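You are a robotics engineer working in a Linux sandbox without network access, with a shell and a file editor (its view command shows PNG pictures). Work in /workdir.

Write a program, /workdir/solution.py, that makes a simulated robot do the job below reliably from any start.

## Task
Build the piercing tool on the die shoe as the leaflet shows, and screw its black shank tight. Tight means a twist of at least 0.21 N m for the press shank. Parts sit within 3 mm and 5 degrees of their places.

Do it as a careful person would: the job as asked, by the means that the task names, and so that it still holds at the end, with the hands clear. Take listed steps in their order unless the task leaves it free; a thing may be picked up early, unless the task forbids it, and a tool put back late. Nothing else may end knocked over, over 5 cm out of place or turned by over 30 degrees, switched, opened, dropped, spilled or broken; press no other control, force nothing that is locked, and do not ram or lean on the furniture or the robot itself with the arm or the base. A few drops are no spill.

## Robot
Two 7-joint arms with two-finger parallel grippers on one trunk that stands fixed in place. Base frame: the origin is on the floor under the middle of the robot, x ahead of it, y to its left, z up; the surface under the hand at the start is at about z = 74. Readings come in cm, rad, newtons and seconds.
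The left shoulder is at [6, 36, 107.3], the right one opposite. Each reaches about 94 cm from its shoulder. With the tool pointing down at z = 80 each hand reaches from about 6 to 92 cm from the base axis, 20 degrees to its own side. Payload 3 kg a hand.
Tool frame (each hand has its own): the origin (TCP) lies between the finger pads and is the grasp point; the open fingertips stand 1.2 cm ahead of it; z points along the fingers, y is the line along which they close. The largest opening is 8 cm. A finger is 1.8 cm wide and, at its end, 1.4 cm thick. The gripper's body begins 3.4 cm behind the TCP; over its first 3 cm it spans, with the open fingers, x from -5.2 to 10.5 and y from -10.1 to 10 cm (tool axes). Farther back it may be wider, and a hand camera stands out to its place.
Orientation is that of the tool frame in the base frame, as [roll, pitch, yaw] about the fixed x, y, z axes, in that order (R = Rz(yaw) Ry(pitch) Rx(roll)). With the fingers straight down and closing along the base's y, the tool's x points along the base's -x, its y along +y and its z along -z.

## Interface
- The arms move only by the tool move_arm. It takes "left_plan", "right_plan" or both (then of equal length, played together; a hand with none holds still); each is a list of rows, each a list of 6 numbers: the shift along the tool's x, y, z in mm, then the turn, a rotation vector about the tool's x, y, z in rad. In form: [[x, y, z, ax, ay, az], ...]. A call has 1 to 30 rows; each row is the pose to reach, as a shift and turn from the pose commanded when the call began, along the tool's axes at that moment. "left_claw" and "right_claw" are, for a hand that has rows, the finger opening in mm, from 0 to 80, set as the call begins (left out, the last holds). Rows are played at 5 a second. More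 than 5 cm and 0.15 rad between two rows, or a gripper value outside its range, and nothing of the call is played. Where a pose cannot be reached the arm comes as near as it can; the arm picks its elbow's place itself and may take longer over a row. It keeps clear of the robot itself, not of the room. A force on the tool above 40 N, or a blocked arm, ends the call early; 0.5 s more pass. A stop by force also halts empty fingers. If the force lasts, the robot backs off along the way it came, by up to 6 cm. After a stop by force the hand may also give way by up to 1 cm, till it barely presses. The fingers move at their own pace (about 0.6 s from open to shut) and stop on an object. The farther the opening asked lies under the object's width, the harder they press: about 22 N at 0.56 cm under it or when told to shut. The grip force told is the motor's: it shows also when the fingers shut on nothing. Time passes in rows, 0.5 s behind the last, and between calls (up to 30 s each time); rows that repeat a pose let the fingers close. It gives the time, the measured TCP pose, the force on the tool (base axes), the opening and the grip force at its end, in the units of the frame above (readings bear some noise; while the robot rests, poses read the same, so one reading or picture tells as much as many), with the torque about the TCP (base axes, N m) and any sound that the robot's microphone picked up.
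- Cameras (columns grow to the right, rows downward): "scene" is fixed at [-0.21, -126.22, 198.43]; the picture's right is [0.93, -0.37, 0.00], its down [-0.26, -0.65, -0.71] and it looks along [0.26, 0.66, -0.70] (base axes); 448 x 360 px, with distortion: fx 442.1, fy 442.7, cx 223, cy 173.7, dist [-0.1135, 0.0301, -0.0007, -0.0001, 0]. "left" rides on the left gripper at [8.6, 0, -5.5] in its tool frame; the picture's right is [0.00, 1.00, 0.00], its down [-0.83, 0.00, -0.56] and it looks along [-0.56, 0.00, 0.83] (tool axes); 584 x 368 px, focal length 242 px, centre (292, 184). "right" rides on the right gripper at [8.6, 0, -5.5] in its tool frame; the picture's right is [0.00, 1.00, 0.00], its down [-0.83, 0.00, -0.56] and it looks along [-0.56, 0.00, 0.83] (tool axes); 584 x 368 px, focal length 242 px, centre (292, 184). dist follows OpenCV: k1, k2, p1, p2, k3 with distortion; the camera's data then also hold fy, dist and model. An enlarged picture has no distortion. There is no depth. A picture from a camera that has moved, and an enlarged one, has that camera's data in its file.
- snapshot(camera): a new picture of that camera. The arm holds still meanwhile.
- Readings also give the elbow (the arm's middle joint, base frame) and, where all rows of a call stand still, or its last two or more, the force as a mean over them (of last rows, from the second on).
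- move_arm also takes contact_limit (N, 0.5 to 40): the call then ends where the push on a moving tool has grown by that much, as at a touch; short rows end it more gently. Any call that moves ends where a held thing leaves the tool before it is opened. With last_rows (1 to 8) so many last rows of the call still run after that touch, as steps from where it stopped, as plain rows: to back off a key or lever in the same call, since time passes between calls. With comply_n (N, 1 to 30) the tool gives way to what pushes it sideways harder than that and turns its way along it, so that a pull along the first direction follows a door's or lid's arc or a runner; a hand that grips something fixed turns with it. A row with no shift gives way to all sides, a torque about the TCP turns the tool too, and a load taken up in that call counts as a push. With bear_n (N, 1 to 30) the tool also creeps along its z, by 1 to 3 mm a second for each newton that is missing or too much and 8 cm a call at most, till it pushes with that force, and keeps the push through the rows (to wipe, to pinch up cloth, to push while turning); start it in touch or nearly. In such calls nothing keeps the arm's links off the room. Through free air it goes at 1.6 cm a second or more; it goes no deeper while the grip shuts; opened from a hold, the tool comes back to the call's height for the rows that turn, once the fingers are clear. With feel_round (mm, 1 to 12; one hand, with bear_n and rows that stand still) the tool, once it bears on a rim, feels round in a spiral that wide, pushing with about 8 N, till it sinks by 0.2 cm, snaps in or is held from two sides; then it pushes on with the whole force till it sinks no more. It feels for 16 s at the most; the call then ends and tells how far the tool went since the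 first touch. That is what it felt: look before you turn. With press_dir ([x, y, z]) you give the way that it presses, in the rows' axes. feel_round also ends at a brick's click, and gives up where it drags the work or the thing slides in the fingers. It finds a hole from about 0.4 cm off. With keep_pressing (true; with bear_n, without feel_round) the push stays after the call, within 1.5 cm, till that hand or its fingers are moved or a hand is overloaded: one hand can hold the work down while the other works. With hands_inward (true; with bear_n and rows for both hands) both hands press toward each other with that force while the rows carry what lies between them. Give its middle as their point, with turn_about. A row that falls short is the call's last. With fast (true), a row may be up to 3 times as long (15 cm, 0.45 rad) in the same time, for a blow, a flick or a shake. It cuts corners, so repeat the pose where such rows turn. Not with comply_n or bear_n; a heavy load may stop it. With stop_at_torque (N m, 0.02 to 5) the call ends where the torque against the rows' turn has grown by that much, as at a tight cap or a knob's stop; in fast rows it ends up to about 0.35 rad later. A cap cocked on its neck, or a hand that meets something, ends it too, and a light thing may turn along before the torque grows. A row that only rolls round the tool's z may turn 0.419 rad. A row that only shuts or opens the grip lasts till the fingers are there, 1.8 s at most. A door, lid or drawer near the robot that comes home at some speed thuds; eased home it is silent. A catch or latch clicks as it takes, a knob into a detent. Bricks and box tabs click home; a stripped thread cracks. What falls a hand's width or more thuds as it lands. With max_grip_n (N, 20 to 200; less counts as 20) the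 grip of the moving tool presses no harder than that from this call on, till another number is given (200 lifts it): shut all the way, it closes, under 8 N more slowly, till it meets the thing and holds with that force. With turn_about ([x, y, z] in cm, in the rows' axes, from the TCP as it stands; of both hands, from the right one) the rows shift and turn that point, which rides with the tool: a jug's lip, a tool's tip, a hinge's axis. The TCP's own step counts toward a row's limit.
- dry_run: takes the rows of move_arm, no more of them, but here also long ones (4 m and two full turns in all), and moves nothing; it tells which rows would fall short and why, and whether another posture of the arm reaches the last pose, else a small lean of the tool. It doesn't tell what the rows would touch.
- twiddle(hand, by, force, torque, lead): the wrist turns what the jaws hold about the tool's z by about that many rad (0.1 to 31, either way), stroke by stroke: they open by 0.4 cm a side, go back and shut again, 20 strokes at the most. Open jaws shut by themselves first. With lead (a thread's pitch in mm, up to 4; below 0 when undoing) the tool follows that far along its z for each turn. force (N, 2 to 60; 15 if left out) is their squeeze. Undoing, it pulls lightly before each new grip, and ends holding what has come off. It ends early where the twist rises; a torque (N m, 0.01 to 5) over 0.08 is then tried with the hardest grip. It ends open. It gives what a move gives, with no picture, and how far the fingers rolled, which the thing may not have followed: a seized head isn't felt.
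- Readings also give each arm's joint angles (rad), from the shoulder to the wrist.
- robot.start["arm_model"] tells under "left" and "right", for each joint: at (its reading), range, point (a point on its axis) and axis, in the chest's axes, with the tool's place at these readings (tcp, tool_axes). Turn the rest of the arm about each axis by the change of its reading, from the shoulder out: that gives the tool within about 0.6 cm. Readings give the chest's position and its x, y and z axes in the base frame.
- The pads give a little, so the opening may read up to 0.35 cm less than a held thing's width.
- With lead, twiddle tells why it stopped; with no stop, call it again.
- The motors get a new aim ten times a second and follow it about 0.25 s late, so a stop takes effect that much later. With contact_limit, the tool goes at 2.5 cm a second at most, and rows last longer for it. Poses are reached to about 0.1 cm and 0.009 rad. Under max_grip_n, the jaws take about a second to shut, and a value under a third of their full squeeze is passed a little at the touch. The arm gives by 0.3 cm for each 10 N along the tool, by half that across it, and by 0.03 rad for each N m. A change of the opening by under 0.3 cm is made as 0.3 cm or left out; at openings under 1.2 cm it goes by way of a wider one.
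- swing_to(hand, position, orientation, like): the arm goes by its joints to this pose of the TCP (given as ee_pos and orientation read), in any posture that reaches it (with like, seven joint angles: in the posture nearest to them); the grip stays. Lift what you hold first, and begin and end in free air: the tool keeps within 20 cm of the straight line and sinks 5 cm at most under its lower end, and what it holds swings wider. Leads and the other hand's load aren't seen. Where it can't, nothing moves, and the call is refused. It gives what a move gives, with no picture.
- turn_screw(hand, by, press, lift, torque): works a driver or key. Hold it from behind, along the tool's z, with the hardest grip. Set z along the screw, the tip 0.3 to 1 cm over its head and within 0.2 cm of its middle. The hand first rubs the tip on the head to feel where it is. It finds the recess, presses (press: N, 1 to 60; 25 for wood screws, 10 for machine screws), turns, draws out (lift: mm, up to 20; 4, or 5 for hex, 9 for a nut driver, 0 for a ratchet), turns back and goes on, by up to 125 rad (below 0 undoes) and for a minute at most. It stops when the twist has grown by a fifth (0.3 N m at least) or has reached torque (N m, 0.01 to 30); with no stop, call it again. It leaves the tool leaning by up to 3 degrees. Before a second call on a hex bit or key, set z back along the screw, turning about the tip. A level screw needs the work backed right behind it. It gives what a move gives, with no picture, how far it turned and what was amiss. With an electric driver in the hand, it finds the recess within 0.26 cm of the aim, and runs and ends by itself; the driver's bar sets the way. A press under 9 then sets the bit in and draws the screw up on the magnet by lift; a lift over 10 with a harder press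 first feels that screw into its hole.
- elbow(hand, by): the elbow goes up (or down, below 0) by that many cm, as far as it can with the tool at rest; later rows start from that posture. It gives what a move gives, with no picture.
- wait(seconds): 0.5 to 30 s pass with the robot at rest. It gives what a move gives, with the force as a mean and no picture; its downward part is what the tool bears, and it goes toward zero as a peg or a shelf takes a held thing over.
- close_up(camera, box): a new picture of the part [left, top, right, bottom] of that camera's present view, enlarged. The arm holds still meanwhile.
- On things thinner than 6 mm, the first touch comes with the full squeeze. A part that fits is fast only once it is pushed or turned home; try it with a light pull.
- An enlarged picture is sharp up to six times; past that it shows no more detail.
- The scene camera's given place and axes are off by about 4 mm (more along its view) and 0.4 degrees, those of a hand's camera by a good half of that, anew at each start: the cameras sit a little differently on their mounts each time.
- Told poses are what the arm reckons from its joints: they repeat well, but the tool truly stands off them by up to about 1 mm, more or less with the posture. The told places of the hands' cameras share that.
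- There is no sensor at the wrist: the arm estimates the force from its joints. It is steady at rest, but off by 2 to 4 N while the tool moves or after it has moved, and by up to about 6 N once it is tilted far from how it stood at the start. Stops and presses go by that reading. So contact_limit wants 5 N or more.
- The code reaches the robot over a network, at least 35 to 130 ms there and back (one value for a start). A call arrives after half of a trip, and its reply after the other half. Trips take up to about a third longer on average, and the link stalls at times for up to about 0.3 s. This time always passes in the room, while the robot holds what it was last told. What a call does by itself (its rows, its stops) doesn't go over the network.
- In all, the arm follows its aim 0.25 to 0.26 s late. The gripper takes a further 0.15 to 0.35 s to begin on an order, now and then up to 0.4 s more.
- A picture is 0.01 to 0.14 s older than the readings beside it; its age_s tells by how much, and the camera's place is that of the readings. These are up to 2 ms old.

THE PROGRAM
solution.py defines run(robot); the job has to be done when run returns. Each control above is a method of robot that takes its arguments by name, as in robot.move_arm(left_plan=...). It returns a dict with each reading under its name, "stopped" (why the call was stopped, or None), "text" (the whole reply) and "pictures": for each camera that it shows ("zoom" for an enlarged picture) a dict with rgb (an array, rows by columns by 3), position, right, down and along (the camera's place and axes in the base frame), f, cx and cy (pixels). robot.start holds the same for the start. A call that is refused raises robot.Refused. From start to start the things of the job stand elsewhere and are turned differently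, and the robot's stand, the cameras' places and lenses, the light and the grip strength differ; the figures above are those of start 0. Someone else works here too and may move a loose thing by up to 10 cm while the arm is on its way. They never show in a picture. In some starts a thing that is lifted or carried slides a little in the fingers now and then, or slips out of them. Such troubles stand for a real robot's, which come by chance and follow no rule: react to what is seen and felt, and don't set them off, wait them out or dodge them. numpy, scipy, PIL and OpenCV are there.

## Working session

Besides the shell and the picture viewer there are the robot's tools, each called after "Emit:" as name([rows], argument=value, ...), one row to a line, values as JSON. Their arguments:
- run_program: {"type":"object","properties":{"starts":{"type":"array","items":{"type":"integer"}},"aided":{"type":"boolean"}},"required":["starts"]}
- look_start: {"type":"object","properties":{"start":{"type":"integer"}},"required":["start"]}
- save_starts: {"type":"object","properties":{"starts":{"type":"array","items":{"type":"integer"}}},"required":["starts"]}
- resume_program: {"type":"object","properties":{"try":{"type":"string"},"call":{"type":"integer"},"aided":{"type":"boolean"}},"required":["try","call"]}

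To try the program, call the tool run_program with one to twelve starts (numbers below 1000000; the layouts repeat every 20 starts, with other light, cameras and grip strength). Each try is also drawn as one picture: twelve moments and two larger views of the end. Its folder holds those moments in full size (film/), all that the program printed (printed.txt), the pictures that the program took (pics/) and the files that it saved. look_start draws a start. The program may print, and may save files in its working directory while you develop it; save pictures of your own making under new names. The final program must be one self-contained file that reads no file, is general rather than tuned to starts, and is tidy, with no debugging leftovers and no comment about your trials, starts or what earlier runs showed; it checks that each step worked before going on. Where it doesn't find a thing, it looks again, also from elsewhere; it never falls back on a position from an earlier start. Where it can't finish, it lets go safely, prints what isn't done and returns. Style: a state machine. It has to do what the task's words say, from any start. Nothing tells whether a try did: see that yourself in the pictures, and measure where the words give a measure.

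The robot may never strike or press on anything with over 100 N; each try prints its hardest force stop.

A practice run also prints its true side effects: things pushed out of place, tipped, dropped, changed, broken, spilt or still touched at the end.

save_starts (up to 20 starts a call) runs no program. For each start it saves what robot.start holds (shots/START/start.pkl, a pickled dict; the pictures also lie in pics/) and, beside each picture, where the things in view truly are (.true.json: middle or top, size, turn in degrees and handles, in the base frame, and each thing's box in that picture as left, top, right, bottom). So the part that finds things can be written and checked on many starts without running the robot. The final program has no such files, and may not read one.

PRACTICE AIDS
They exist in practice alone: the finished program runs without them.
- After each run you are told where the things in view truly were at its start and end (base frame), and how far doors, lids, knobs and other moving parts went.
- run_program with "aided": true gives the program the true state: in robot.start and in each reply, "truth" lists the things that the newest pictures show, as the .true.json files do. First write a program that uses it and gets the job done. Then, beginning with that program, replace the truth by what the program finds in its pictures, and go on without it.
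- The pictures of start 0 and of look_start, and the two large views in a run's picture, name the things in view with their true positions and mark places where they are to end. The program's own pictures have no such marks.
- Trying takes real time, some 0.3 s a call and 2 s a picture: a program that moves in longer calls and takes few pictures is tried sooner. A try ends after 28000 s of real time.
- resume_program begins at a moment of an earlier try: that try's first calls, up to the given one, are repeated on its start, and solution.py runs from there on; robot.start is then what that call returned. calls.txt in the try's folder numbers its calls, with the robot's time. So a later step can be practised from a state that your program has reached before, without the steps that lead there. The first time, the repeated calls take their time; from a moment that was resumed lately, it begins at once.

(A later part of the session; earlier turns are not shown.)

```bash
cd /workdir && ls -la . src dev runs && cat mk.sh && wc -l src/* dev/*
```

```text
.:
total 96
drwxr-xr-x  9 agent agent  4096 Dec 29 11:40 .
drwxr-xr-x 22 root  root   4096 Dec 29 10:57 ..
drwxr-xr-x  2 agent agent  4096 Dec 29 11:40 __pycache__
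drwxr-xr-x  2 agent agent  4096 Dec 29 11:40 dev
-rw-r--r--  1 agent agent   894 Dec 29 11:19 lay.py
-rwxr-xr-x  1 agent agent   249 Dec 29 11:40 mk.sh
drwxr-xr-x  2 agent agent  4096 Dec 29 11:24 pics
drwxr-xr-x  9 agent agent  4096 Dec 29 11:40 runs
drwxr-xr-x 22 agent agent  4096 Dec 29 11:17 shots
-rw-r--r--  1 agent agent 44799 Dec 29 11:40 solution.py
drwxr-xr-x  2 agent agent  4096 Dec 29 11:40 src
drwxr-xr-x  3 agent agent  4096 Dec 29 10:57 start0
-rw-r--r--  1 agent agent   949 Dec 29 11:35 t.py

dev:
total 40
drwxr-xr-x 2 agent agent 4096 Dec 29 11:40 .
drwxr-xr-x 9 agent agent 4096 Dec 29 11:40 ..
-rw-r--r-- 1 agent agent  778 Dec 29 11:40 aid.py
-rw-r--r-- 1 agent agent 1752 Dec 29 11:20 base.py
-rw-r--r-- 1 agent agent  453 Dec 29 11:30 cal9.pkl
-rw-r--r-- 1 agent agent 4723 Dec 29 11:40 hooks.py
-rw-r--r-- 1 agent agent 1141 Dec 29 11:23 u.py
-rw-r--r-- 1 agent agent 4234 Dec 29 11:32 v0.py

runs:
total 36
drwxr-xr-x 9 agent agent 4096 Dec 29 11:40 .
drwxr-xr-x 9 agent agent 4096 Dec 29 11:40 ..
drwxr-xr-x 3 agent agent 4096 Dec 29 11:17 002_start1
drwxr-xr-x 4 agent agent 4096 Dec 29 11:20 003_start0
drwxr-xr-x 4 agent agent 4096 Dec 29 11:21 004_start0
drwxr-xr-x 4 agent agent 4096 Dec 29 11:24 005_start9
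drwxr-xr-x 4 agent agent 4096 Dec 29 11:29 006_start9
drwxr-xr-x 4 agent agent 4096 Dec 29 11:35 007_start16
drwxr-xr-x 4 agent agent 4096 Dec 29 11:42 008_start5

src:
total 56
drwxr-xr-x 2 agent agent  4096 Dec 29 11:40 .
drwxr-xr-x 9 agent agent  4096 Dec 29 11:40 ..
-rw-r--r-- 1 agent agent 10589 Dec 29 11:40 a_geometry.py
-rw-r--r-- 1 agent agent  8388 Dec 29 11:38 b_vision.py
-rw-r--r-- 1 agent agent  7197 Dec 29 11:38 d_hand.py
-rw-r--r-- 1 agent agent 13124 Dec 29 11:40 e_job.py
#!/bin/bash
# usage: mk.sh [extra dev files]; "mk.sh final" builds without hooks
cd /workdir
cat src/[a-z]_*.py > solution.py
if [ "$1" != final ]; then cat dev/hooks.py "$@" >> solution.py; fi
python3 -m py_compile solution.py && wc -l solution.py
  256 src/a_geometry.py
  168 src/b_vision.py
  145 src/d_hand.py
  306 src/e_job.py
   16 dev/aid.py
   36 dev/base.py
    5 dev/cal9.pkl
   87 dev/hooks.py
   22 dev/u.py
   76 dev/v0.py
 1117 total
```

```bash
cd /workdir && cat src/a_geometry.py src/b_vision.py
```

```text
"""Builds the piercing tool on the die shoe, in the leaflet's order, and screws its shank tight.

Parts are found and measured with the hand cameras, by fitting their edges to the pictures.
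Lengths are in cm and angles in rad. A pose is a 4 x 4 matrix in the base frame unless named
otherwise; a part's own frame has its origin in the middle of its underside, z up, x lengthwise.
"""
from dataclasses import dataclass

import cv2
import numpy as np
from scipy.ndimage import maximum_filter
from scipy.optimize import least_squares
from scipy.spatial.transform import Rotation

# ------------------------------------------------------------------------------------ geometry

X, Y, Z = np.eye(3)
FINGERS_DOWN = np.diag([-1.0, 1.0, -1.0])
inverse = np.linalg.inv
norm = np.linalg.norm


def make_pose(position=(0, 0, 0), rotation=np.eye(3)):
    pose = np.eye(4)
    pose[:3, :3], pose[:3, 3] = rotation, position
    return pose


def turn(yaw=0.0, pitch=0.0, roll=0.0):
    return Rotation.from_euler("ZYX", [yaw, pitch, roll]).as_matrix()


def spin(yaw):
    return make_pose(rotation=turn(yaw))


def nudge(step):
    """The pose of a shift step[:3] and a rotation vector step[3:]."""
    return make_pose(step[:3], Rotation.from_rotvec(step[3:6]).as_matrix())


def shifted(pose, shift):
    return make_pose(pose[:3, 3] + shift, pose[:3, :3])


def raised_to(pose, height):
    return shifted(pose, (height - pose[2, 3]) * Z)


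def apply(pose, points):
    return points @ pose[:3, :3].T + pose[:3, 3]


def wrap(angle):
    return (angle + np.pi) % (2 * np.pi) - np.pi


def heading(vector):
    return np.arctan2(vector[1], vector[0])


def tool_pose(position, yaw=0.0, pitch=0.0, roll=0.0):
    """Fingers down; a pitch above 0 leans the hand so that its camera rises."""
    return make_pose(position, turn(yaw, pitch, roll) @ FINGERS_DOWN)


def tool_angles(pose):
    return Rotation.from_matrix(pose[:3, :3] @ FINGERS_DOWN).as_euler("ZYX")


def lattice(*axes):
    return np.stack(np.meshgrid(*axes, indexing="ij"), -1).reshape(-1, len(axes))


def box_distance(points, low, high):
    gap = np.maximum(np.asarray(low) - points, points - np.asarray(high))
    return norm(np.maximum(gap, 0), axis=-1) + np.minimum(gap.max(-1), 0)


def box_skin(low, high, spacing):
    points = lattice(*[np.linspace(a, b, int(np.ceil((b - a) / spacing)) + 1) for a, b in zip(low, high)])
    return points[box_distance(points, low, high) > -1e-6]


# -------------------------------------------------------------------------------------- shapes


class Shape:
    """A slab (length, width, height) and turned bodies, less turned holes.

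    Bodies and holes are (x, profile): their place along the part and a rising list of (z, radius).
    """

    CORNER = 0.6

    def __init__(self, slab=None, bodies=(), holes=()):
        self.slab = slab
        self.bodies = [(x, np.array(profile)) for x, profile in bodies]
        self.holes = [(x, np.array(profile)) for x, profile in holes]
        self.barrels = [(x, r0, z0, z1) for x, profile in self.bodies
                        for (z0, r0), (z1, r1) in zip(profile, profile[1:]) if r0 == r1]
        edges = [self.circle(x, z, radius) for x, profile in self.bodies + self.holes for z, radius in profile]
        if slab:
            for along, across, half, other in ((X, Y, slab[0] / 2, slab[1] / 2), (Y, X, slab[1] / 2, slab[0] / 2)):
                for side in (-other * across, other * across):
                    for z in (0, slab[2]):
                        reach = (half - self.CORNER) * along
                        edges.append(self.line(side + z * Z - reach, side + z * Z + reach, int(4 * half) + 6))
        self.creases = np.concatenate(edges, axis=1)
        self.height = self.creases[0, :, 2].max()

    @staticmethod
    def circle(x, z, radius):
        angle = np.linspace(0, 2 * np.pi, int(16 + 26 * radius), endpoint=False)
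        out = np.outer(np.cos(angle), X) + np.outer(np.sin(angle), Y)
        return np.stack([x * X + z * Z + radius * out, np.cross(Z, out)])

    @staticmethod
    def line(start, end, count):
        return np.stack([np.linspace(start, end, count), np.tile((end - start) / norm(end - start), (count, 1))])

    def edges(self, eye):
        """Points and directions of the creases, and of the outlines as seen from the eye."""
        edges = [self.creases]
        for x, radius, z0, z1 in self.barrels:
            sight = eye[:2] - (x, 0)
            for side in (-1, 1):
                angle = heading(sight) + side * np.arccos(radius / max(radius, norm(sight)))
                foot = np.array([x + radius * np.cos(angle), radius * np.sin(angle), 0])
                edges.append(self.line(foot + (z0 + 0.1) * Z, foot + (z1 - 0.1) * Z, int(6 + 4 * (z1 - z0))))
        return np.concatenate(edges, axis=1)

    def contains(self, points, skin=0.012):
        x, y, z = np.moveaxis(points, -1, 0)
        inside = np.zeros(x.shape, bool)
        if self.slab:
            length, width, height = self.slab
            inside |= (abs(x) < length / 2 - skin) & (abs(y) < width / 2 - skin) & (z > skin) & (z < height - skin)
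        for turned, grow in ((self.bodies, -skin), (self.holes, skin)):
            for x0, profile in turned:
                within = np.hypot(x - x0, y) < np.interp(z, *profile.T) + grow
                within &= (z > profile[0, 0] - grow) & (z < profile[-1, 0] + grow)
                inside = inside | within if grow < 0 else inside & ~within
        return inside

    def distance(self, points):
        """How far points are from the shape, its holes taken as filled."""
        gaps = []
        if self.slab:
            length, width, height = self.slab
            gaps.append(box_distance(points, (-length / 2, -width / 2, 0), (length / 2, width / 2, height)))
        for x, radius, z0, z1 in self.barrels:
            flat = np.stack([np.hypot(points[..., 0] - x, points[..., 1]), points[..., 2]], -1)
            gaps.append(box_distance(flat, (-radius, z0 - 0.15), (radius, z1 + 0.15)))
        return np.min(gaps, axis=0)


def rod(radius, height, chamfer):
    return [(0, radius - chamfer), (chamfer, radius), (height - chamfer, radius), (height, radius - chamfer)]


def bore(radius, height, chamfer=0.15):
    return [(0, radius + chamfer), (chamfer, radius), (height - chamfer, radius), (height, radius + chamfer)]


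def ring(radius, height, chamfer, bore_radius, bore_chamfer):
    return Shape(bodies=[(0, rod(radius, height, chamfer))], holes=[(0, bore(bore_radius, height, bore_chamfer))])


def plate(width, height, inner, inner_radius, bodies=()):
    holes = [(x, bore(0.826, height)) for x in PILLAR_X] + [(x, bore(inner_radius, height)) for x in inner]
    return Shape((17.6, width, height), bodies, holes)


@dataclass(frozen=True, eq=False)
class Kind:
    """A sort of part. Heights are those of its underside, over the underside of the shoe."""

    name: str
    shape: Shape
    width: float = 0.0      # between the fingers
    grip: float = 0.0       # height of the TCP over the part's underside
    seats: tuple = ()       # places along the shoe
    seat: float = 0.0       # height when it is home
    entry: float = 0.0      # height at which it first meets its hole or pillar

    @property
    def round(self):
        return self.shape.slab is None


PILLAR_X, PUNCH_X = (-7.0, 7.0), (-2.8, 2.8)
SHOE = Kind("die shoe", Shape((21.0, 10.0, 2.8), holes=(
    [(x, [(0.6, 0.812), (2.65, 0.812), (2.8, 0.965)]) for x in PILLAR_X]
    + [(x, [(0.3, 0.59), (1.599, 0.59), (1.6, 1.218), (2.65, 1.218), (2.8, 1.37)]) for x in PUNCH_X])))
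BLOCK = Kind("pillar block", Shape((19.0, 6.4, 3.4)))
LEAFLET = Kind("leaflet", Shape((42.0, 30.6, 8.0)))
BUTTON = Kind("die button", ring(1.2, 2.4, 0.13, 0.52, 0.05), 2.4, 2.65, PUNCH_X, 1.6, 2.8)
PILLAR = Kind("guide pillar", Shape(bodies=[(0, rod(0.8, 12.4, 0.2))]), 1.6, 11.4, PILLAR_X, 0.6, 2.8)
COLLAR = Kind("bronze collar", ring(1.3, 1.6, 0.06, 0.82, 0.1), 2.6, 1.7, PILLAR_X, 2.8, 13.0)
STRIPPER = Kind("yellow stripper plate", plate(4.0, 1.0, PUNCH_X, 0.568), 4.0, 1.4, (0,), 4.4, 13.0)
SPRING = Kind("red spring", ring(1.6, 3.0, 0.15, 0.845, 0.12), 3.2, 2.9, PILLAR_X, 5.4, 13.0)
HOLDER = Kind("punch plate", plate(4.4, 1.4, PUNCH_X, 0.513, [(0, [(1.4, 0.5), (5.05, 0.5), (5.2, 0.35)])]),
              4.4, 1.95, (0,), 8.4, 13.0)
PUNCH = Kind("piercing punch", Shape(bodies=[(0, [(0, 0.45), (0.05, 0.5), (5.249, 0.5), (5.25, 0.9), (6.22, 0.9),
                                                 (6.3, 0.82)])]), 1.8, 6.6, PUNCH_X, 4.55, 9.8)
TOP = Kind("blue top plate", plate(4.4, 1.2, (0,), 0.547), 4.4, 1.45, (0,), 10.85, 13.6)
SHANK = Kind("press shank", Shape(bodies=[(0, [(0, 1.4), (1.7, 1.4), (1.701, 1.245), (3.85, 1.245), (4.0, 1.1)])],
                                  holes=[(0, [(0, 0.65), (0.15, 0.5), (2.5, 0.5)])]), 2.5, 3.4, (0,), 12.05, 13.6)
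LEAFLET_ORDER = (BUTTON, PILLAR, COLLAR, STRIPPER, SPRING, HOLDER, PUNCH, TOP, SHANK)


@dataclass(eq=False)
class Thing:
    kind: Kind
    pose: np.ndarray
    built_in: bool = False

    @property
    def middle(self):
        return apply(self.pose, self.kind.shape.height / 2 * Z)

    @property
    def lying(self):
        return self.pose[2, 2] < 0.7

    def contains(self, points):
        return self.kind.shape.contains(apply(inverse(self.pose), points))

    def distance(self, points):
        return self.kind.shape.distance(apply(inverse(self.pose), points))


# The gripper as boxes in the tool frame: body, side block, camera, its bracket, wrist.
GRIPPER_BOXES = (((-2.1, -10.1, -11.0), (2.1, 10.1, -3.4)), ((-5.2, -1.7, -8.3), (-2.1, 1.7, -4.5)),
                 ((8.6, -1.3, -8.4), (9.8, 1.3, -5.0)), ((7.4, -1.3, -8.0), (11.0, 1.3, -6.3)),
                 ((2.1, -0.6, -9.7), (7.4, 0.6, -7.4)), ((-5.0, -5.0, -22.0), (5.0, 5.0, -11.3)))
GRIPPER_SKIN = np.concatenate([box_skin(low, high, 0.9) for low, high in GRIPPER_BOXES[:-1]]
                              + [box_skin(*GRIPPER_BOXES[-1], 3.0)])
FINGERTIP = 1.2


def finger_boxes(opening):
    half = opening / 2
    boxes = []
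    for inner, outer, wide, back, front in ((0, 1.4, 0.9, -0.7, FINGERTIP), (0.8, 2.0, 1.05, -1.7, -0.7),
                                            (1.1, 2.65, 1.05, -3.4, -1.7)):
        boxes.append(((-wide, half + inner, back), (wide, half + outer, front)))
        boxes.append(((-wide, -half - outer, back), (wide, -half - inner, front)))
    return boxes


def gripper_skin(opening):
    return np.concatenate([GRIPPER_SKIN] + [box_skin(low, high, 0.7) for low, high in finger_boxes(opening)])


# -------------------------------------------------------------------------------------- vision


class View:
    """A picture with the pose of its camera, and the pose and opening of the hand that took it."""

    def __init__(self, picture, camera, tool, opening):
        self.rgb, self.focal = picture["rgb"], picture["f"]
        self.centre = np.array([picture["cx"], picture["cy"]]) - 0.5
        self.camera, self.tool, self.opening = camera, tool, opening
        self.cache = {}

    @property
    def eye(self):
        return self.camera[:3, 3]

    def project(self, points):
        local = (points - self.eye) @ self.camera[:3, :3]
        return self.centre + self.focal * local[..., :2] / np.maximum(local[..., 2:], 0.1)

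    def covers(self, pixels, border=3):
        return ((pixels >= border) & (pixels <= np.array(self.rgb.shape[1::-1]) - 1 - border)).all(-1)

    def scale(self, point):
        """Pixels to the cm at that point."""
        return self.focal / max((point - self.eye) @ self.camera[:3, 2], 1.0)

    def gradient(self, blur):
        if blur not in self.cache:
            image = cv2.GaussianBlur(np.log(self.rgb.astype(np.float32) + 25), (0, 0), blur)
            self.cache[blur] = [cv2.Sobel(image, -1, dx, 1 - dx, scale=blur / 8) for dx in (1, 0)]
        return self.cache[blur]

    def edge_field(self, blur):
        """The direction of the edge at each pixel, at twice its angle; length 1 for a clear edge."""
        if ("field", blur) not in self.cache:
            gx, gy = self.gradient(blur)
            xx, yy, xy = (gx * gx).mean(2), (gy * gy).mean(2), (gx * gy).mean(2)
            self.cache["field", blur] = np.dstack([xx - yy, 2 * xy]) / (xx + yy + 0.02 ** 2)[..., None]
        return self.cache["field", blur]

    def normals(self, points, directions):
        pixels = self.project(points)
        along = self.project(points + 0.01 * directions) - pixels
        along /= norm(along, axis=-1, keepdims=True) + 1e-9
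        return pixels, np.stack([-along[..., 1], along[..., 0]], -1)

    def sight_lines(self, points):
        """Points along the way from each of these points to the camera."""
        way = self.eye - points
        way /= norm(way, axis=1, keepdims=True)
        steps = np.concatenate([np.geomspace(0.04, 1.5, 14), np.arange(2.0, 14.0, 0.5)])
        return points[:, None] + way[:, None] * steps[:, None]

    def open_to_view(self, points, others=()):
        """Which of these points lie in the picture, behind neither the fingers nor other things."""
        in_tool = inverse(self.tool)
        eye = apply(in_tool, self.eye)
        way = apply(in_tool, points) - eye + 1e-9
        seen = self.covers(self.project(points))
        for low, high in finger_boxes(self.opening):
            ends = (np.array([low, high])[:, None] + np.array([-0.08, 0.08])[:, None, None] - eye) / way
            enter, leave = ends.min(0).max(1), ends.max(0).min(1)
            seen &= (enter > leave) | (enter > 1)
        for other in others:
            if seen.any() and other.distance(points[seen]).min() < 12:
                seen[seen] = ~other.contains(self.sight_lines(points[seen])).any(1)
        return seen

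    def visible_edges(self, thing, others=()):
        """The edges of a thing that this view shows, in the thing's own frame."""
        edges = thing.kind.shape.edges(apply(inverse(thing.pose), self.eye))
        return edges[:, self.open_to_view(apply(thing.pose, edges[0]), [thing, *others])]

    def agreement(self, pose, edges, shifts, blur):
        """For each shift of the pose, how well the picture's edges run along these, summed."""
        points = apply(pose, edges[0])
        nx, ny = self.normals(points, edges[1] @ pose[:3, :3].T)[1].T
        pixels = self.project(points + shifts[:, None]).astype(np.float32)
        field = cv2.remap(self.edge_field(blur), pixels, None, cv2.INTER_LINEAR)
        return field[..., 0] @ (nx * nx - ny * ny) + field[..., 1] @ (2 * nx * ny)

    def match(self, pose, edges, reach):
        """The picture's edge next to each of these, within reach pixels: its place, normal and weight."""
        pixels, normals = self.normals(apply(pose, edges[0]), edges[1] @ pose[:3, :3].T)
        offsets = np.arange(-reach, reach + 0.1, 0.25)
        probes = (pixels[:, None] + offsets[:, None] * normals[:, None]).astype(np.float32)
        gx, gy = (cv2.remap(part, probes, None, cv2.INTER_CUBIC) for part in self.gradient(1.0))
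        slope = norm(gx * normals[:, None, :1] + gy * normals[:, None, 1:], axis=2) / np.sqrt(3)
        inner = slope[:, 1:-1]
        merit = inner / (inner + 0.02) * np.exp(-(offsets[1:-1] / reach) ** 2)
        merit *= (inner > slope[:, :-2]) & (inner >= slope[:, 2:])
        best = merit.argmax(1)
        strength = inner[np.arange(len(best)), best]
        weight = (merit.max(1) > 0) * strength / np.hypot(strength, 0.025)
        return pixels + offsets[best + 1, None] * normals, normals, weight


def edge_errors(view, pose, edges, found):
    """Distances in pixels between projected edges and their matches; large ones count less."""
    pixels, normals, weight = found
    error = ((view.project(apply(pose, edges[0])) - pixels) * normals).sum(1)
    return weight * error / (1 + (error / 0.8) ** 2) ** 0.3


class Sighting:
    """Fits the pose of one thing to some views of it."""

    MIN_EDGES = 25

    def __init__(self, thing, views, others=()):
        self.kind, self.pose = thing.kind, thing.pose
        self.views, self.others = views, others
        self.renew()

    def renew(self):
        shown = [(view, view.visible_edges(Thing(self.kind, self.pose), self.others)) for view in self.views]
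        self.shown = [(view, edges) for view, edges in shown if edges.shape[1] >= self.MIN_EDGES]

    def scores(self, pose, shifts, step):
        """Mean edge agreement, at most 1, for each shift; step is the finest detail that counts."""
        total = np.zeros(len(shifts))
        for view, edges in self.shown:
            blur = max(1.0, round(1.2 * step * view.scale(pose[:3, 3])) / 2)
            total += view.agreement(pose, edges, shifts, blur)
        return total / max(1, sum(edges.shape[1] for _, edges in self.shown))

    @property
    def score(self):
        return self.scores(self.pose, np.zeros((1, 3)), 0.03)[0]

    def search(self, directions, reach, axis=Z, swing=0.0):
        """Tries shifts up to reach along the directions and turns up to swing, ever more finely."""
        step = min(reach / 6, 0.12)
        size = max(1.0, norm(self.kind.shape.creases[0, :, :2], axis=1).max(), self.kind.shape.height / 2)
        while True:
            count = int(np.ceil(reach / step))
            shifts = lattice(*[np.arange(-count, count + 1) * step] * len(directions)) @ np.array(directions)
            turns = int(np.ceil(swing * size / step / 1.5))
            middle = Thing(self.kind, self.pose).middle
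            poses = [make_pose(middle) @ nudge(np.r_[0, 0, 0, angle * axis]) @ make_pose(-middle) @ self.pose
                     for angle in np.linspace(-swing, swing, 2 * turns + 1)]
            scores = np.array([self.scores(pose, shifts, step) for pose in poses])
            which, where = np.unravel_index(scores.argmax(), scores.shape)
            self.pose = shifted(poses[which], shifts[where])
            self.renew()
            if step < 0.035:
                return self
            reach, swing, step = 1.5 * step, min(swing, 2 * step / size), step / 2.5

    def refine(self, spread, frame=None):
        """Least squares; spread holds how far each shift and turn along the frame's axes may go."""
        frame = make_pose(self.pose[:3, 3]) if frame is None else frame
        start, spread = inverse(frame) @ self.pose, np.array(spread)
        step = np.zeros(6)
        for reach in (4, 2.5, 2) if self.shown else ():
            found = [view.match(self.pose, edges, reach) for view, edges in self.shown]

            def errors(trial):
                pose = frame @ nudge(trial * spread) @ start
                return np.concatenate([edge_errors(view, pose, edges, matches)
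                                       for (view, edges), matches in zip(self.shown, found)] + [2 * trial])

            step = least_squares(errors, step, max_nfev=10).x
            self.pose = frame @ nudge(step * spread) @ start
        return self
```

```bash
cd /workdir && cat src/d_hand.py src/e_job.py
```

```text
# --------------------------------------------------------------------------------------- hands


def told_camera(picture):
    axes = np.column_stack([picture["right"], picture["down"], picture["along"]])
    return make_pose(picture["position"], Rotation.from_matrix(axes).as_matrix())


class Hand:
    """One arm with its gripper and camera."""

    ROW_SHIFT, ROW_TURN, MOST_ROWS = 4.2, 0.13, 30

    def __init__(self, robot, side):
        self.robot, self.side = robot, side
        self.sign = 1 if side == "left" else -1
        self.reading = robot.start
        model = robot.start["arm_model"][side]
        self.shoulder = np.add(robot.start["chest position"], model["point"][0])
        self.wrist_middle = -np.sign(np.dot(model["axis"][6], model["tool_axes"][2])) * np.mean(model["range"][6])
        self.whole_view = robot.start["pictures"][side]
        self.mount = inverse(self.pose) @ told_camera(self.whole_view)   # told camera in the tool frame
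        self.offset = np.zeros(3)                                        # told camera's error, base frame
        self.lens = np.eye(4)                                            # true camera in the told one's frame
        self.shoe = None                                                 # the shoe's pose as this arm sees it

    def read(self, name):
        return self.reading[f"{self.side}_{name}"]

    @property
    def pose(self):
        return make_pose(self.read("ee_pos"), Rotation.from_euler("xyz", self.read("orientation")).as_matrix())

    @property
    def opening(self):
        return self.read("opening")

    def easy_yaw(self, position):
        """The yaw that leaves the wrist in the middle of its range."""
        return heading(position - self.shoulder) + self.wrist_middle

    def strain(self, pose):
        """How awkward a pose is for this arm: 0 for an easy one, about 1 near its limits."""
        wrist = apply(pose, -21.0 * Z)
        span = norm((wrist - self.shoulder)[:2])
        twist = abs(wrap(tool_angles(pose)[0] - self.easy_yaw(wrist)))
        return (max(0, 36 - span) / 9) ** 2 + (max(0, span - 64) / 14) ** 2 + (max(0, twist - 1.6) / 1.0) ** 2

    def coordinates(self, pose):
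        """Position and angles, with the yaw counted so that the wrist stays within its range."""
        yaw, pitch, roll = tool_angles(pose)
        easy = self.easy_yaw(apply(pose, -21.0 * Z))
        return np.r_[pose[:3, 3], easy + wrap(yaw - easy), pitch, roll]

    def between(self, poses, shift=ROW_SHIFT, angle=ROW_TURN):
        """Evenly spaced poses from the present one through all of these."""
        path, start = [], self.coordinates(self.pose)
        for pose in poses:
            end = self.coordinates(pose)
            if abs(wrap(end[3] - start[3])) < 0.1:
                end[3] = start[3] + wrap(end[3] - start[3])
            count = int(np.ceil(max(norm((end - start)[:3]) / shift, norm((end - start)[3:]) / angle, 1e-6)))
            path += [tool_pose(point[:3], *point[3:]) for point in np.linspace(start, end, count + 1)[1:]]
            start = end
        return path

    def rows(self, path):
        steps = [inverse(self.pose) @ pose for pose in path]
        return [np.r_[10 * step[:3, 3], Rotation.from_matrix(step[:3, :3]).as_rotvec()].tolist() for step in steps]

    def command(self, rows, **options):
        self.reading = self.robot.move_arm(**{f"{self.side}_plan": rows}, **options)
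        return not self.reading["stopped"]

    def reaches(self, poses):
        path = self.between(poses, 12.0, 0.6)
        if len(path) > self.MOST_ROWS:
            path = self.between(poses, 30.0, 1.2)
        return "every row is in reach" in self.robot.dry_run(**{f"{self.side}_plan": self.rows(path)})["text"]

    def move(self, *poses, shift=ROW_SHIFT, settle=0, **options):
        """Goes through the poses; False if the robot stopped on the way."""
        path = self.between(poses, shift)
        path += [path[-1]] * settle
        for first in range(0, len(path), self.MOST_ROWS - 8):
            if not self.command(self.rows(path[first:first + self.MOST_ROWS - 8]), **options):
                return False
        return True

    def set_fingers(self, opening):
        self.command([[0.0] * 6], **{f"{self.side}_claw": float(np.clip(10 * opening, 0, 80))})

    def view_of(self, picture):
        told = shifted(told_camera(picture), -self.offset)
        return View(picture, told @ self.lens, told @ inverse(self.mount), self.opening)

    def picture(self, box):
        return self.robot.close_up(camera=self.side, box=[float(side) for side in box])["pictures"]["zoom"]

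    def box_round(self, points, margin):
        """The part of the camera's present view that shows these points with a margin round them."""
        view = View(self.whole_view, self.pose @ self.mount @ self.lens, self.pose, self.opening)
        pixels = view.project((np.reshape(points, (-1, 1, 3)) + margin * np.r_[np.eye(3), -np.eye(3)]).reshape(-1, 3))
        whole = np.array(view.rgb.shape[1::-1], float)
        low, high = np.clip(pixels.min(0), 0, whole), np.clip(pixels.max(0), 0, whole)
        size = whole * np.clip(((high - low) / whole).max(), 1 / 6, 1)
        corner = np.clip((low + high - size) / 2, 0, whole - size)
        return np.r_[corner, corner + size]

    def look(self, points, margin):
        return self.view_of(self.picture(self.box_round(points, margin)))

    def calibrate(self, shots, shoe, others):
        """Finds the camera's true place on the hand, and the shoe's, from (picture, tool pose) pairs."""
        told = [told_camera(picture) for picture, _ in shots]
        tools = [tool for _, tool in shots]
        tilt = Rotation.from_matrix([(inverse(t) @ c)[:3, :3] for t, c in zip(tools, told)]).mean().as_matrix()
        system = np.concatenate([np.c_[camera[:3, :3] @ tilt.T, np.eye(3)] for camera in told])
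        gaps = np.concatenate([(camera - tool)[:3, 3] for camera, tool in zip(told, tools)])
        place, self.offset = np.linalg.lstsq(system, gaps, rcond=None)[0].reshape(2, 3)
        self.mount, self.lens = make_pose(place, tilt), np.eye(4)

        seen = []
        for picture, _ in shots:
            view = self.view_of(picture)
            sighting = Sighting(Thing(SHOE, shoe), [view], others).search([X, Y], 1.0, Z, 0.02)
            sighting.search([X, Y, Z], 0.5).refine([0.2, 0.2, 0.3, 0.01, 0.01, 0.01])
            if sighting.score > 0.3:
                edges = sighting.shown[0][1]
                seen.append((view, edges, view.match(sighting.pose, edges, 2)))
        if len(seen) < 0.7 * len(shots):
            return False
        spread = np.array([0.2] * 3 + [0.004] * 3 + [1.0] * 3 + [0.001, 0.001, 0.03])

        def errors(trial):
            step = trial * spread
            return np.concatenate([
                edge_errors(view, view.camera @ inverse(nudge(step[:6])) @ inverse(view.camera)
                            @ shoe @ nudge(step[6:]), edges, found) for view, edges, found in seen] + [6 * trial])

        step = least_squares(errors, np.zeros(12)).x * spread
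        self.lens, self.shoe = nudge(step[:6]), shoe @ nudge(step[6:])
        return True


# ------------------------------------------------------------------------------------- the job

TABLE = 74.0
TALLEST = 13.6      # the finished tool, over the table
SPARE = 1.2         # how much wider than a part the fingers open


class Unfinished(Exception):
    """The job cannot go on."""


class Job:
    """A state machine: each state is a method that returns the next one."""

    def __init__(self, robot):
        self.robot = robot
        self.hands = [Hand(robot, "left"), Hand(robot, "right")]
        self.hand = None        # the hand at work; the other one is parked
        self.things = []
        self.steps = [(kind, x) for kind in LEAFLET_ORDER for x in kind.seats]
        self.part = None        # the thing being worked on
        self.grip = None        # its pose in the tool frame, while it is held
        self.grasp = None       # the tool's pose in the part's frame, as planned
        self.spin = 0.0         # the turn about its own axis with which it goes in

    def run(self):
        state = self.survey
        while state:
            state = state()

    # ---- room to move

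    def all_of(self, kind):
        return [thing for thing in self.things if thing.kind is kind]

    def besides(self, *things):
        return [thing for thing in self.things if thing not in things]

    @property
    def shoe(self):
        return self.all_of(SHOE)[0]

    @staticmethod
    def gaps(points, things):
        middle = points.mean(0)
        extent = norm(points - middle, axis=1).max()
        return np.array([thing.distance(points).min() for thing in things if thing.distance(middle) < extent + 3] + [3])

    def crowding(self, pose, opening, things, least=0.2):
        """0 where the gripper has ample room, more as it has less, infinite where it would touch."""
        skin = apply(pose, gripper_skin(opening))
        gaps = self.gaps(skin, things)
        if gaps.min() < least or skin[:, 2].min() < TABLE + 0.1:
            return np.inf
        return (np.maximum(0, 1 - gaps / 2.5) ** 3).sum() * 3

    def travel_height(self, pose):
        lowest = apply(pose, GRIPPER_SKIN)[:, 2].min()
        lowest = min(lowest, pose[2, 3] - FINGERTIP)
        if self.grip is not None:
            lowest = min(lowest, apply(pose @ self.grip, self.part.kind.shape.creases[0])[:, 2].min())
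        return TABLE + TALLEST + 2.5 + pose[2, 3] - lowest

    def route(self, hand, goal):
        """Up, across over everything and clear of the leaflet, then down to the goal."""
        here = hand.pose
        height = max(self.travel_height(here), self.travel_height(goal))
        up, over = raised_to(here, max(height, here[2, 3])), raised_to(goal, max(height, goal[2, 3]))
        route = [up, over, goal]
        for _ in range(4):
            skin = np.concatenate([apply(pose, GRIPPER_SKIN[::3]) for pose in hand.between(route[:-1])[:-1] or [up]])
            if all(leaflet.distance(skin).min() > 1.0 for leaflet in self.all_of(LEAFLET)):
                break
            up, over = shifted(route[-3], 3 * Z - 3 * X), shifted(route[-2], 3 * Z - 3 * X)
            route = [raised_to(here, max(height, here[2, 3])), up, over, goal]
        return route

    def travel(self, goal, **options):
        return self.hand.move(*self.route(self.hand, goal), **options)

    def park(self, hand):
        rest = tool_pose(hand.shoulder + (32, hand.sign * 26, 2))
        hand.move(raised_to(hand.pose, max(hand.pose[2, 3], 102)), rest)

    def use(self, hand):
        if self.hand not in (None, hand):
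            self.park(self.hand)
        self.hand = hand

    # ---- looking

    def survey(self):
        for hand in self.hands:
            self.park(hand)
        self.find_things()
        return self.calibrate

    def calibrate(self):
        shoe = self.shoe.pose
        for hand in sorted(self.hands, key=lambda hand: hand is not self.hand):
            self.use(hand)
            shots = []
            for yaw, pitch, height in ((-1.4, 0, 17), (0, 0, 10), (0, 0.55, 18), (1.4, 0, 17), (0, -0.2, 17)):
                self.travel(tool_pose(shoe[:3, 3] + height * Z, yaw, pitch), settle=3)
                for side in (-1, 1):
                    holes = apply(shoe, np.array([(side * 2.8, 0, 2.8), (side * 7, 0, 2.8)]))
                    shots.append((hand.picture(hand.box_round(holes, 2.0)), hand.pose))
            if not hand.calibrate(shots, shoe, self.besides(self.shoe)):
                raise Unfinished("the die shoe could not be measured")
            shoe = self.shoe.pose = hand.shoe
        return self.next_step

    def look_at(self, thing):
        """Close views of a thing from where the hand is."""
        shape = thing.kind.shape
        if thing.kind.round:
            return [self.hand.look(apply(thing.pose, shape.creases[0]), 1.2)]
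        points = shape.creases[0]
        return [self.hand.look(apply(thing.pose, points[side * points[:, 0] > -1]), 0.8) for side in (-1, 1)]

    def measure(self, thing, reach):
        """Looks closely at a loose thing and updates its pose; False if it is not there."""
        sighting = Sighting(thing, self.look_at(thing), self.besides(thing))
        turns = thing.lying or not thing.kind.round
        sighting.search([X, Y], reach, Z, turns * reach / (2 if thing.lying else 9))
        lean = 0.02 if thing.kind is PILLAR else 0.002
        sighting.refine([0.3, 0.3, 0.03, lean, lean, 0.05 * turns])
        if sighting.score < 0.3:
            return False
        thing.pose = sighting.pose
        return True

    def measure_grip(self):
        """Looks at how the part sits between the fingers; False if it is not there."""
        kind = self.part.kind
        view = self.hand.look(apply(self.hand.pose @ self.grip, kind.shape.creases[0]), 0.8)
        across, closing, along = view.tool[:3, :3].T
        sighting = Sighting(Thing(kind, view.tool @ self.grip), [view])
        sighting.search([across, along], 0.8, closing, 0.1)
        sighting.refine([0.2, 0.03, 0.2, 0.005, 0.05, 0.005], view.tool)
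        if sighting.score < 0.25:
            return False
        self.grip = inverse(view.tool) @ sighting.pose
        return True

    # ---- picking

    def grasps(self, part):
        """Tool poses that take a part from above."""
        kind = part.kind
        if kind.round:
            return [part.pose @ tool_pose(kind.grip * Z, yaw) for yaw in np.arange(24) * np.pi / 12]
        return [part.pose @ tool_pose((-0.7 * np.cos(yaw) * (kind is STRIPPER) * -1, 0, kind.grip), yaw)
                for yaw in (0, np.pi)]

    def tilted_grasps(self, part):
        """Tool poses that take a lying part such that a quarter turn of the hand stands it up."""
        point = apply(part.pose, 3.0 * Z) + 0.25 * Z
        yaw = heading(part.pose[:3, 2])
        return [tool_pose(point, yaw + np.pi, -0.56), tool_pose(point, yaw, 0.88)]

    def next_step(self):
        if not self.steps:
            return self.finish
        kind = self.steps[0][0]
        loose = [thing for thing in self.all_of(kind) if not thing.built_in]
        self.part = min(loose, key=lambda thing: -thing.pose[1, 3] * (self.hand.sign))
        return self.approach

    def choose_grasp(self):
        part = self.part
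        options = []
        for pose in self.tilted_grasps(part) if part.lying else self.grasps(part):
            crowding = self.crowding(pose, part.kind.width + SPARE, self.besides(part))
            for hand in self.hands:
                twist = abs(wrap(tool_angles(pose)[0]))
                options.append((crowding + hand.strain(pose) + 0.1 * twist + 0.25 * (hand is not self.hand), hand, pose))
        for cost, hand, pose in sorted(options, key=lambda option: option[0])[:10]:
            if cost < np.inf and hand.reaches(self.route(hand, pose)):
                return hand, pose
        raise Unfinished(f"no way to take the {part.kind.name}")

    def approach(self):
        part = self.part
        hand, pose = self.choose_grasp()
        self.use(hand)
        self.grasp = inverse(part.pose) @ pose
        hand.set_fingers(part.kind.width + SPARE)
        self.travel(raised_to(pose, max(self.travel_height(pose), pose[2, 3] + 7)), settle=1)
        if not self.measure(part, 1.0):
            raise Unfinished("lost")
        return self.take

    def take(self):
        hand, part = self.hand, self.part
        hand.move(shifted(part.pose @ self.grasp, 4.5 * Z), settle=1)
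        if not self.measure(part, 0.4):
            raise Unfinished("lost")
        pose = part.pose @ self.grasp
        pose = tool_pose(pose[:3, 3], *tool_angles(pose)[:2] * (1, part.lying))
        hand.move(shifted(pose, 3 * Z))
        if not hand.move(pose, shift=0.5, contact_limit=12):
            raise Unfinished("bump")
        hand.set_fingers(0)
        if not -0.6 < hand.opening - part.kind.width < 0.4:
            raise Unfinished("empty")
        self.grip = inverse(hand.pose) @ part.pose
        self.grip[1, 3] = 0
        if not hand.move(shifted(hand.pose, 3.5 * Z), shift=0.8):
            raise Unfinished("lift")
        return self.stand_up if part.lying else self.carry

    # ---- putting

    def seat_pose(self, hand=None):
        kind, x = self.steps[0]
        return (hand or self.hand).shoe @ make_pose((x, 0, kind.seat))

    def lowest_clear(self, home):
        """The tool pose over home that is as low as the things round it allow."""
        skin = gripper_skin(self.part.kind.width + 0.7)
        for lift in np.arange(-0.2, 9, 0.1):
            pose = shifted(home, lift * Z)
            if self.gaps(apply(pose, skin), self.besides(self.part)).min() > 0.22:
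                break
        return pose

    def carry(self):
        hand, kind = self.hand, self.part.kind
        options = []
        for angle in np.arange(24) * np.pi / 12 if kind.round else (0, np.pi):
            pose = self.lowest_clear(self.seat_pose() @ spin(angle) @ inverse(self.grip))
            cost = self.crowding(pose, kind.width + 0.7, self.besides(self.part)) + hand.strain(pose)
            options.append((cost + pose[2, 3] + 0.3 * abs(wrap(tool_angles(pose)[0])), angle))
        self.spin = min(options)[1]
        home = self.seat_pose() @ spin(self.spin) @ inverse(self.grip)
        if not self.travel(shifted(home, (kind.entry - kind.seat + 2.0) * Z), settle=1):
            raise Unfinished("carry")
        return self.insert

    def insert(self):
        hand, kind = self.hand, self.part.kind
        if not self.measure_grip():
            raise Unfinished("grip")
        home = self.seat_pose() @ spin(self.spin) @ inverse(self.grip)
        entry = shifted(home, (kind.entry - kind.seat) * Z)
        hand.move(shifted(entry, 1.1 * Z))
        hand.move(shifted(entry, 0.4 * Z))
        if kind is SHANK:
            return self.screw
        end = self.lowest_clear(home)
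        hand.move(end, shift=0.35, contact_limit=14)
        if hand.pose[2, 3] > end[2, 3] + 0.45:
            raise Unfinished("blocked")
        self.let_go()
        self.part.pose = self.seat_pose()
        return self.check

    def let_go(self):
        self.hand.set_fingers(self.part.kind.width + 0.7)
        self.grip = None
        self.hand.move(raised_to(self.hand.pose, self.travel_height(self.hand.pose) + 1), shift=2.5, settle=1)

    def check(self):
        part = self.part
        sighting = Sighting(part, self.look_at(part), self.besides(part)).search([Z], 2.0)
        sighting.refine([0.03, 0.03, 0.2, 0.01, 0.01, 0.005 * (not part.kind.round)])
        part.built_in = True
        self.steps.pop(0)
        return self.next_step

    def stand_up(self):
        hand, part = self.hand, self.part
        hand.move(raised_to(hand.pose, self.travel_height(hand.pose)), settle=1)
        self.measure_grip()
        options = []
        for spot in self.shoe.pose[:3, 3] + lattice(np.arange(-12, 13, 4), np.arange(-36, 37, 4), [0]):
            if self.gaps(spot[None] + Z, self.besides(part)).min() < 3 or norm(spot - self.shoe.pose[:3, 3]) < 22:
                continue
            for angle in np.arange(12) * np.pi / 6:
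                pose = make_pose(spot, turn(angle)) @ inverse(self.grip)
                options.append((hand.strain(pose) + 0.01 * norm(spot - part.middle), pose))
        for cost, pose in sorted(options, key=lambda option: option[0]):
            if self.crowding(pose, part.kind.width + SPARE, self.besides(part), 1.5) < 1 and hand.reaches(self.route(hand, pose)):
                break
        self.travel(shifted(pose, 1.5 * Z))
        hand.move(shifted(pose, -0.2 * Z), shift=0.25, contact_limit=8)
        part.pose = pose @ self.grip
        self.let_go()
        return self.approach

    def screw(self):
        hand = self.hand
        hand.move(shifted(hand.pose, -1.0 * Z), shift=0.15, contact_limit=7)
        for _ in range(4):
            hand.reading = self.robot.twiddle(hand=hand.side, by=31, force=22, torque=0.3, lead=1.5)
        self.let_go()
        self.steps.pop(0)
        return self.next_step

    def finish(self):
        self.park(self.hand)


def run(robot):
    Job(robot).run()
```

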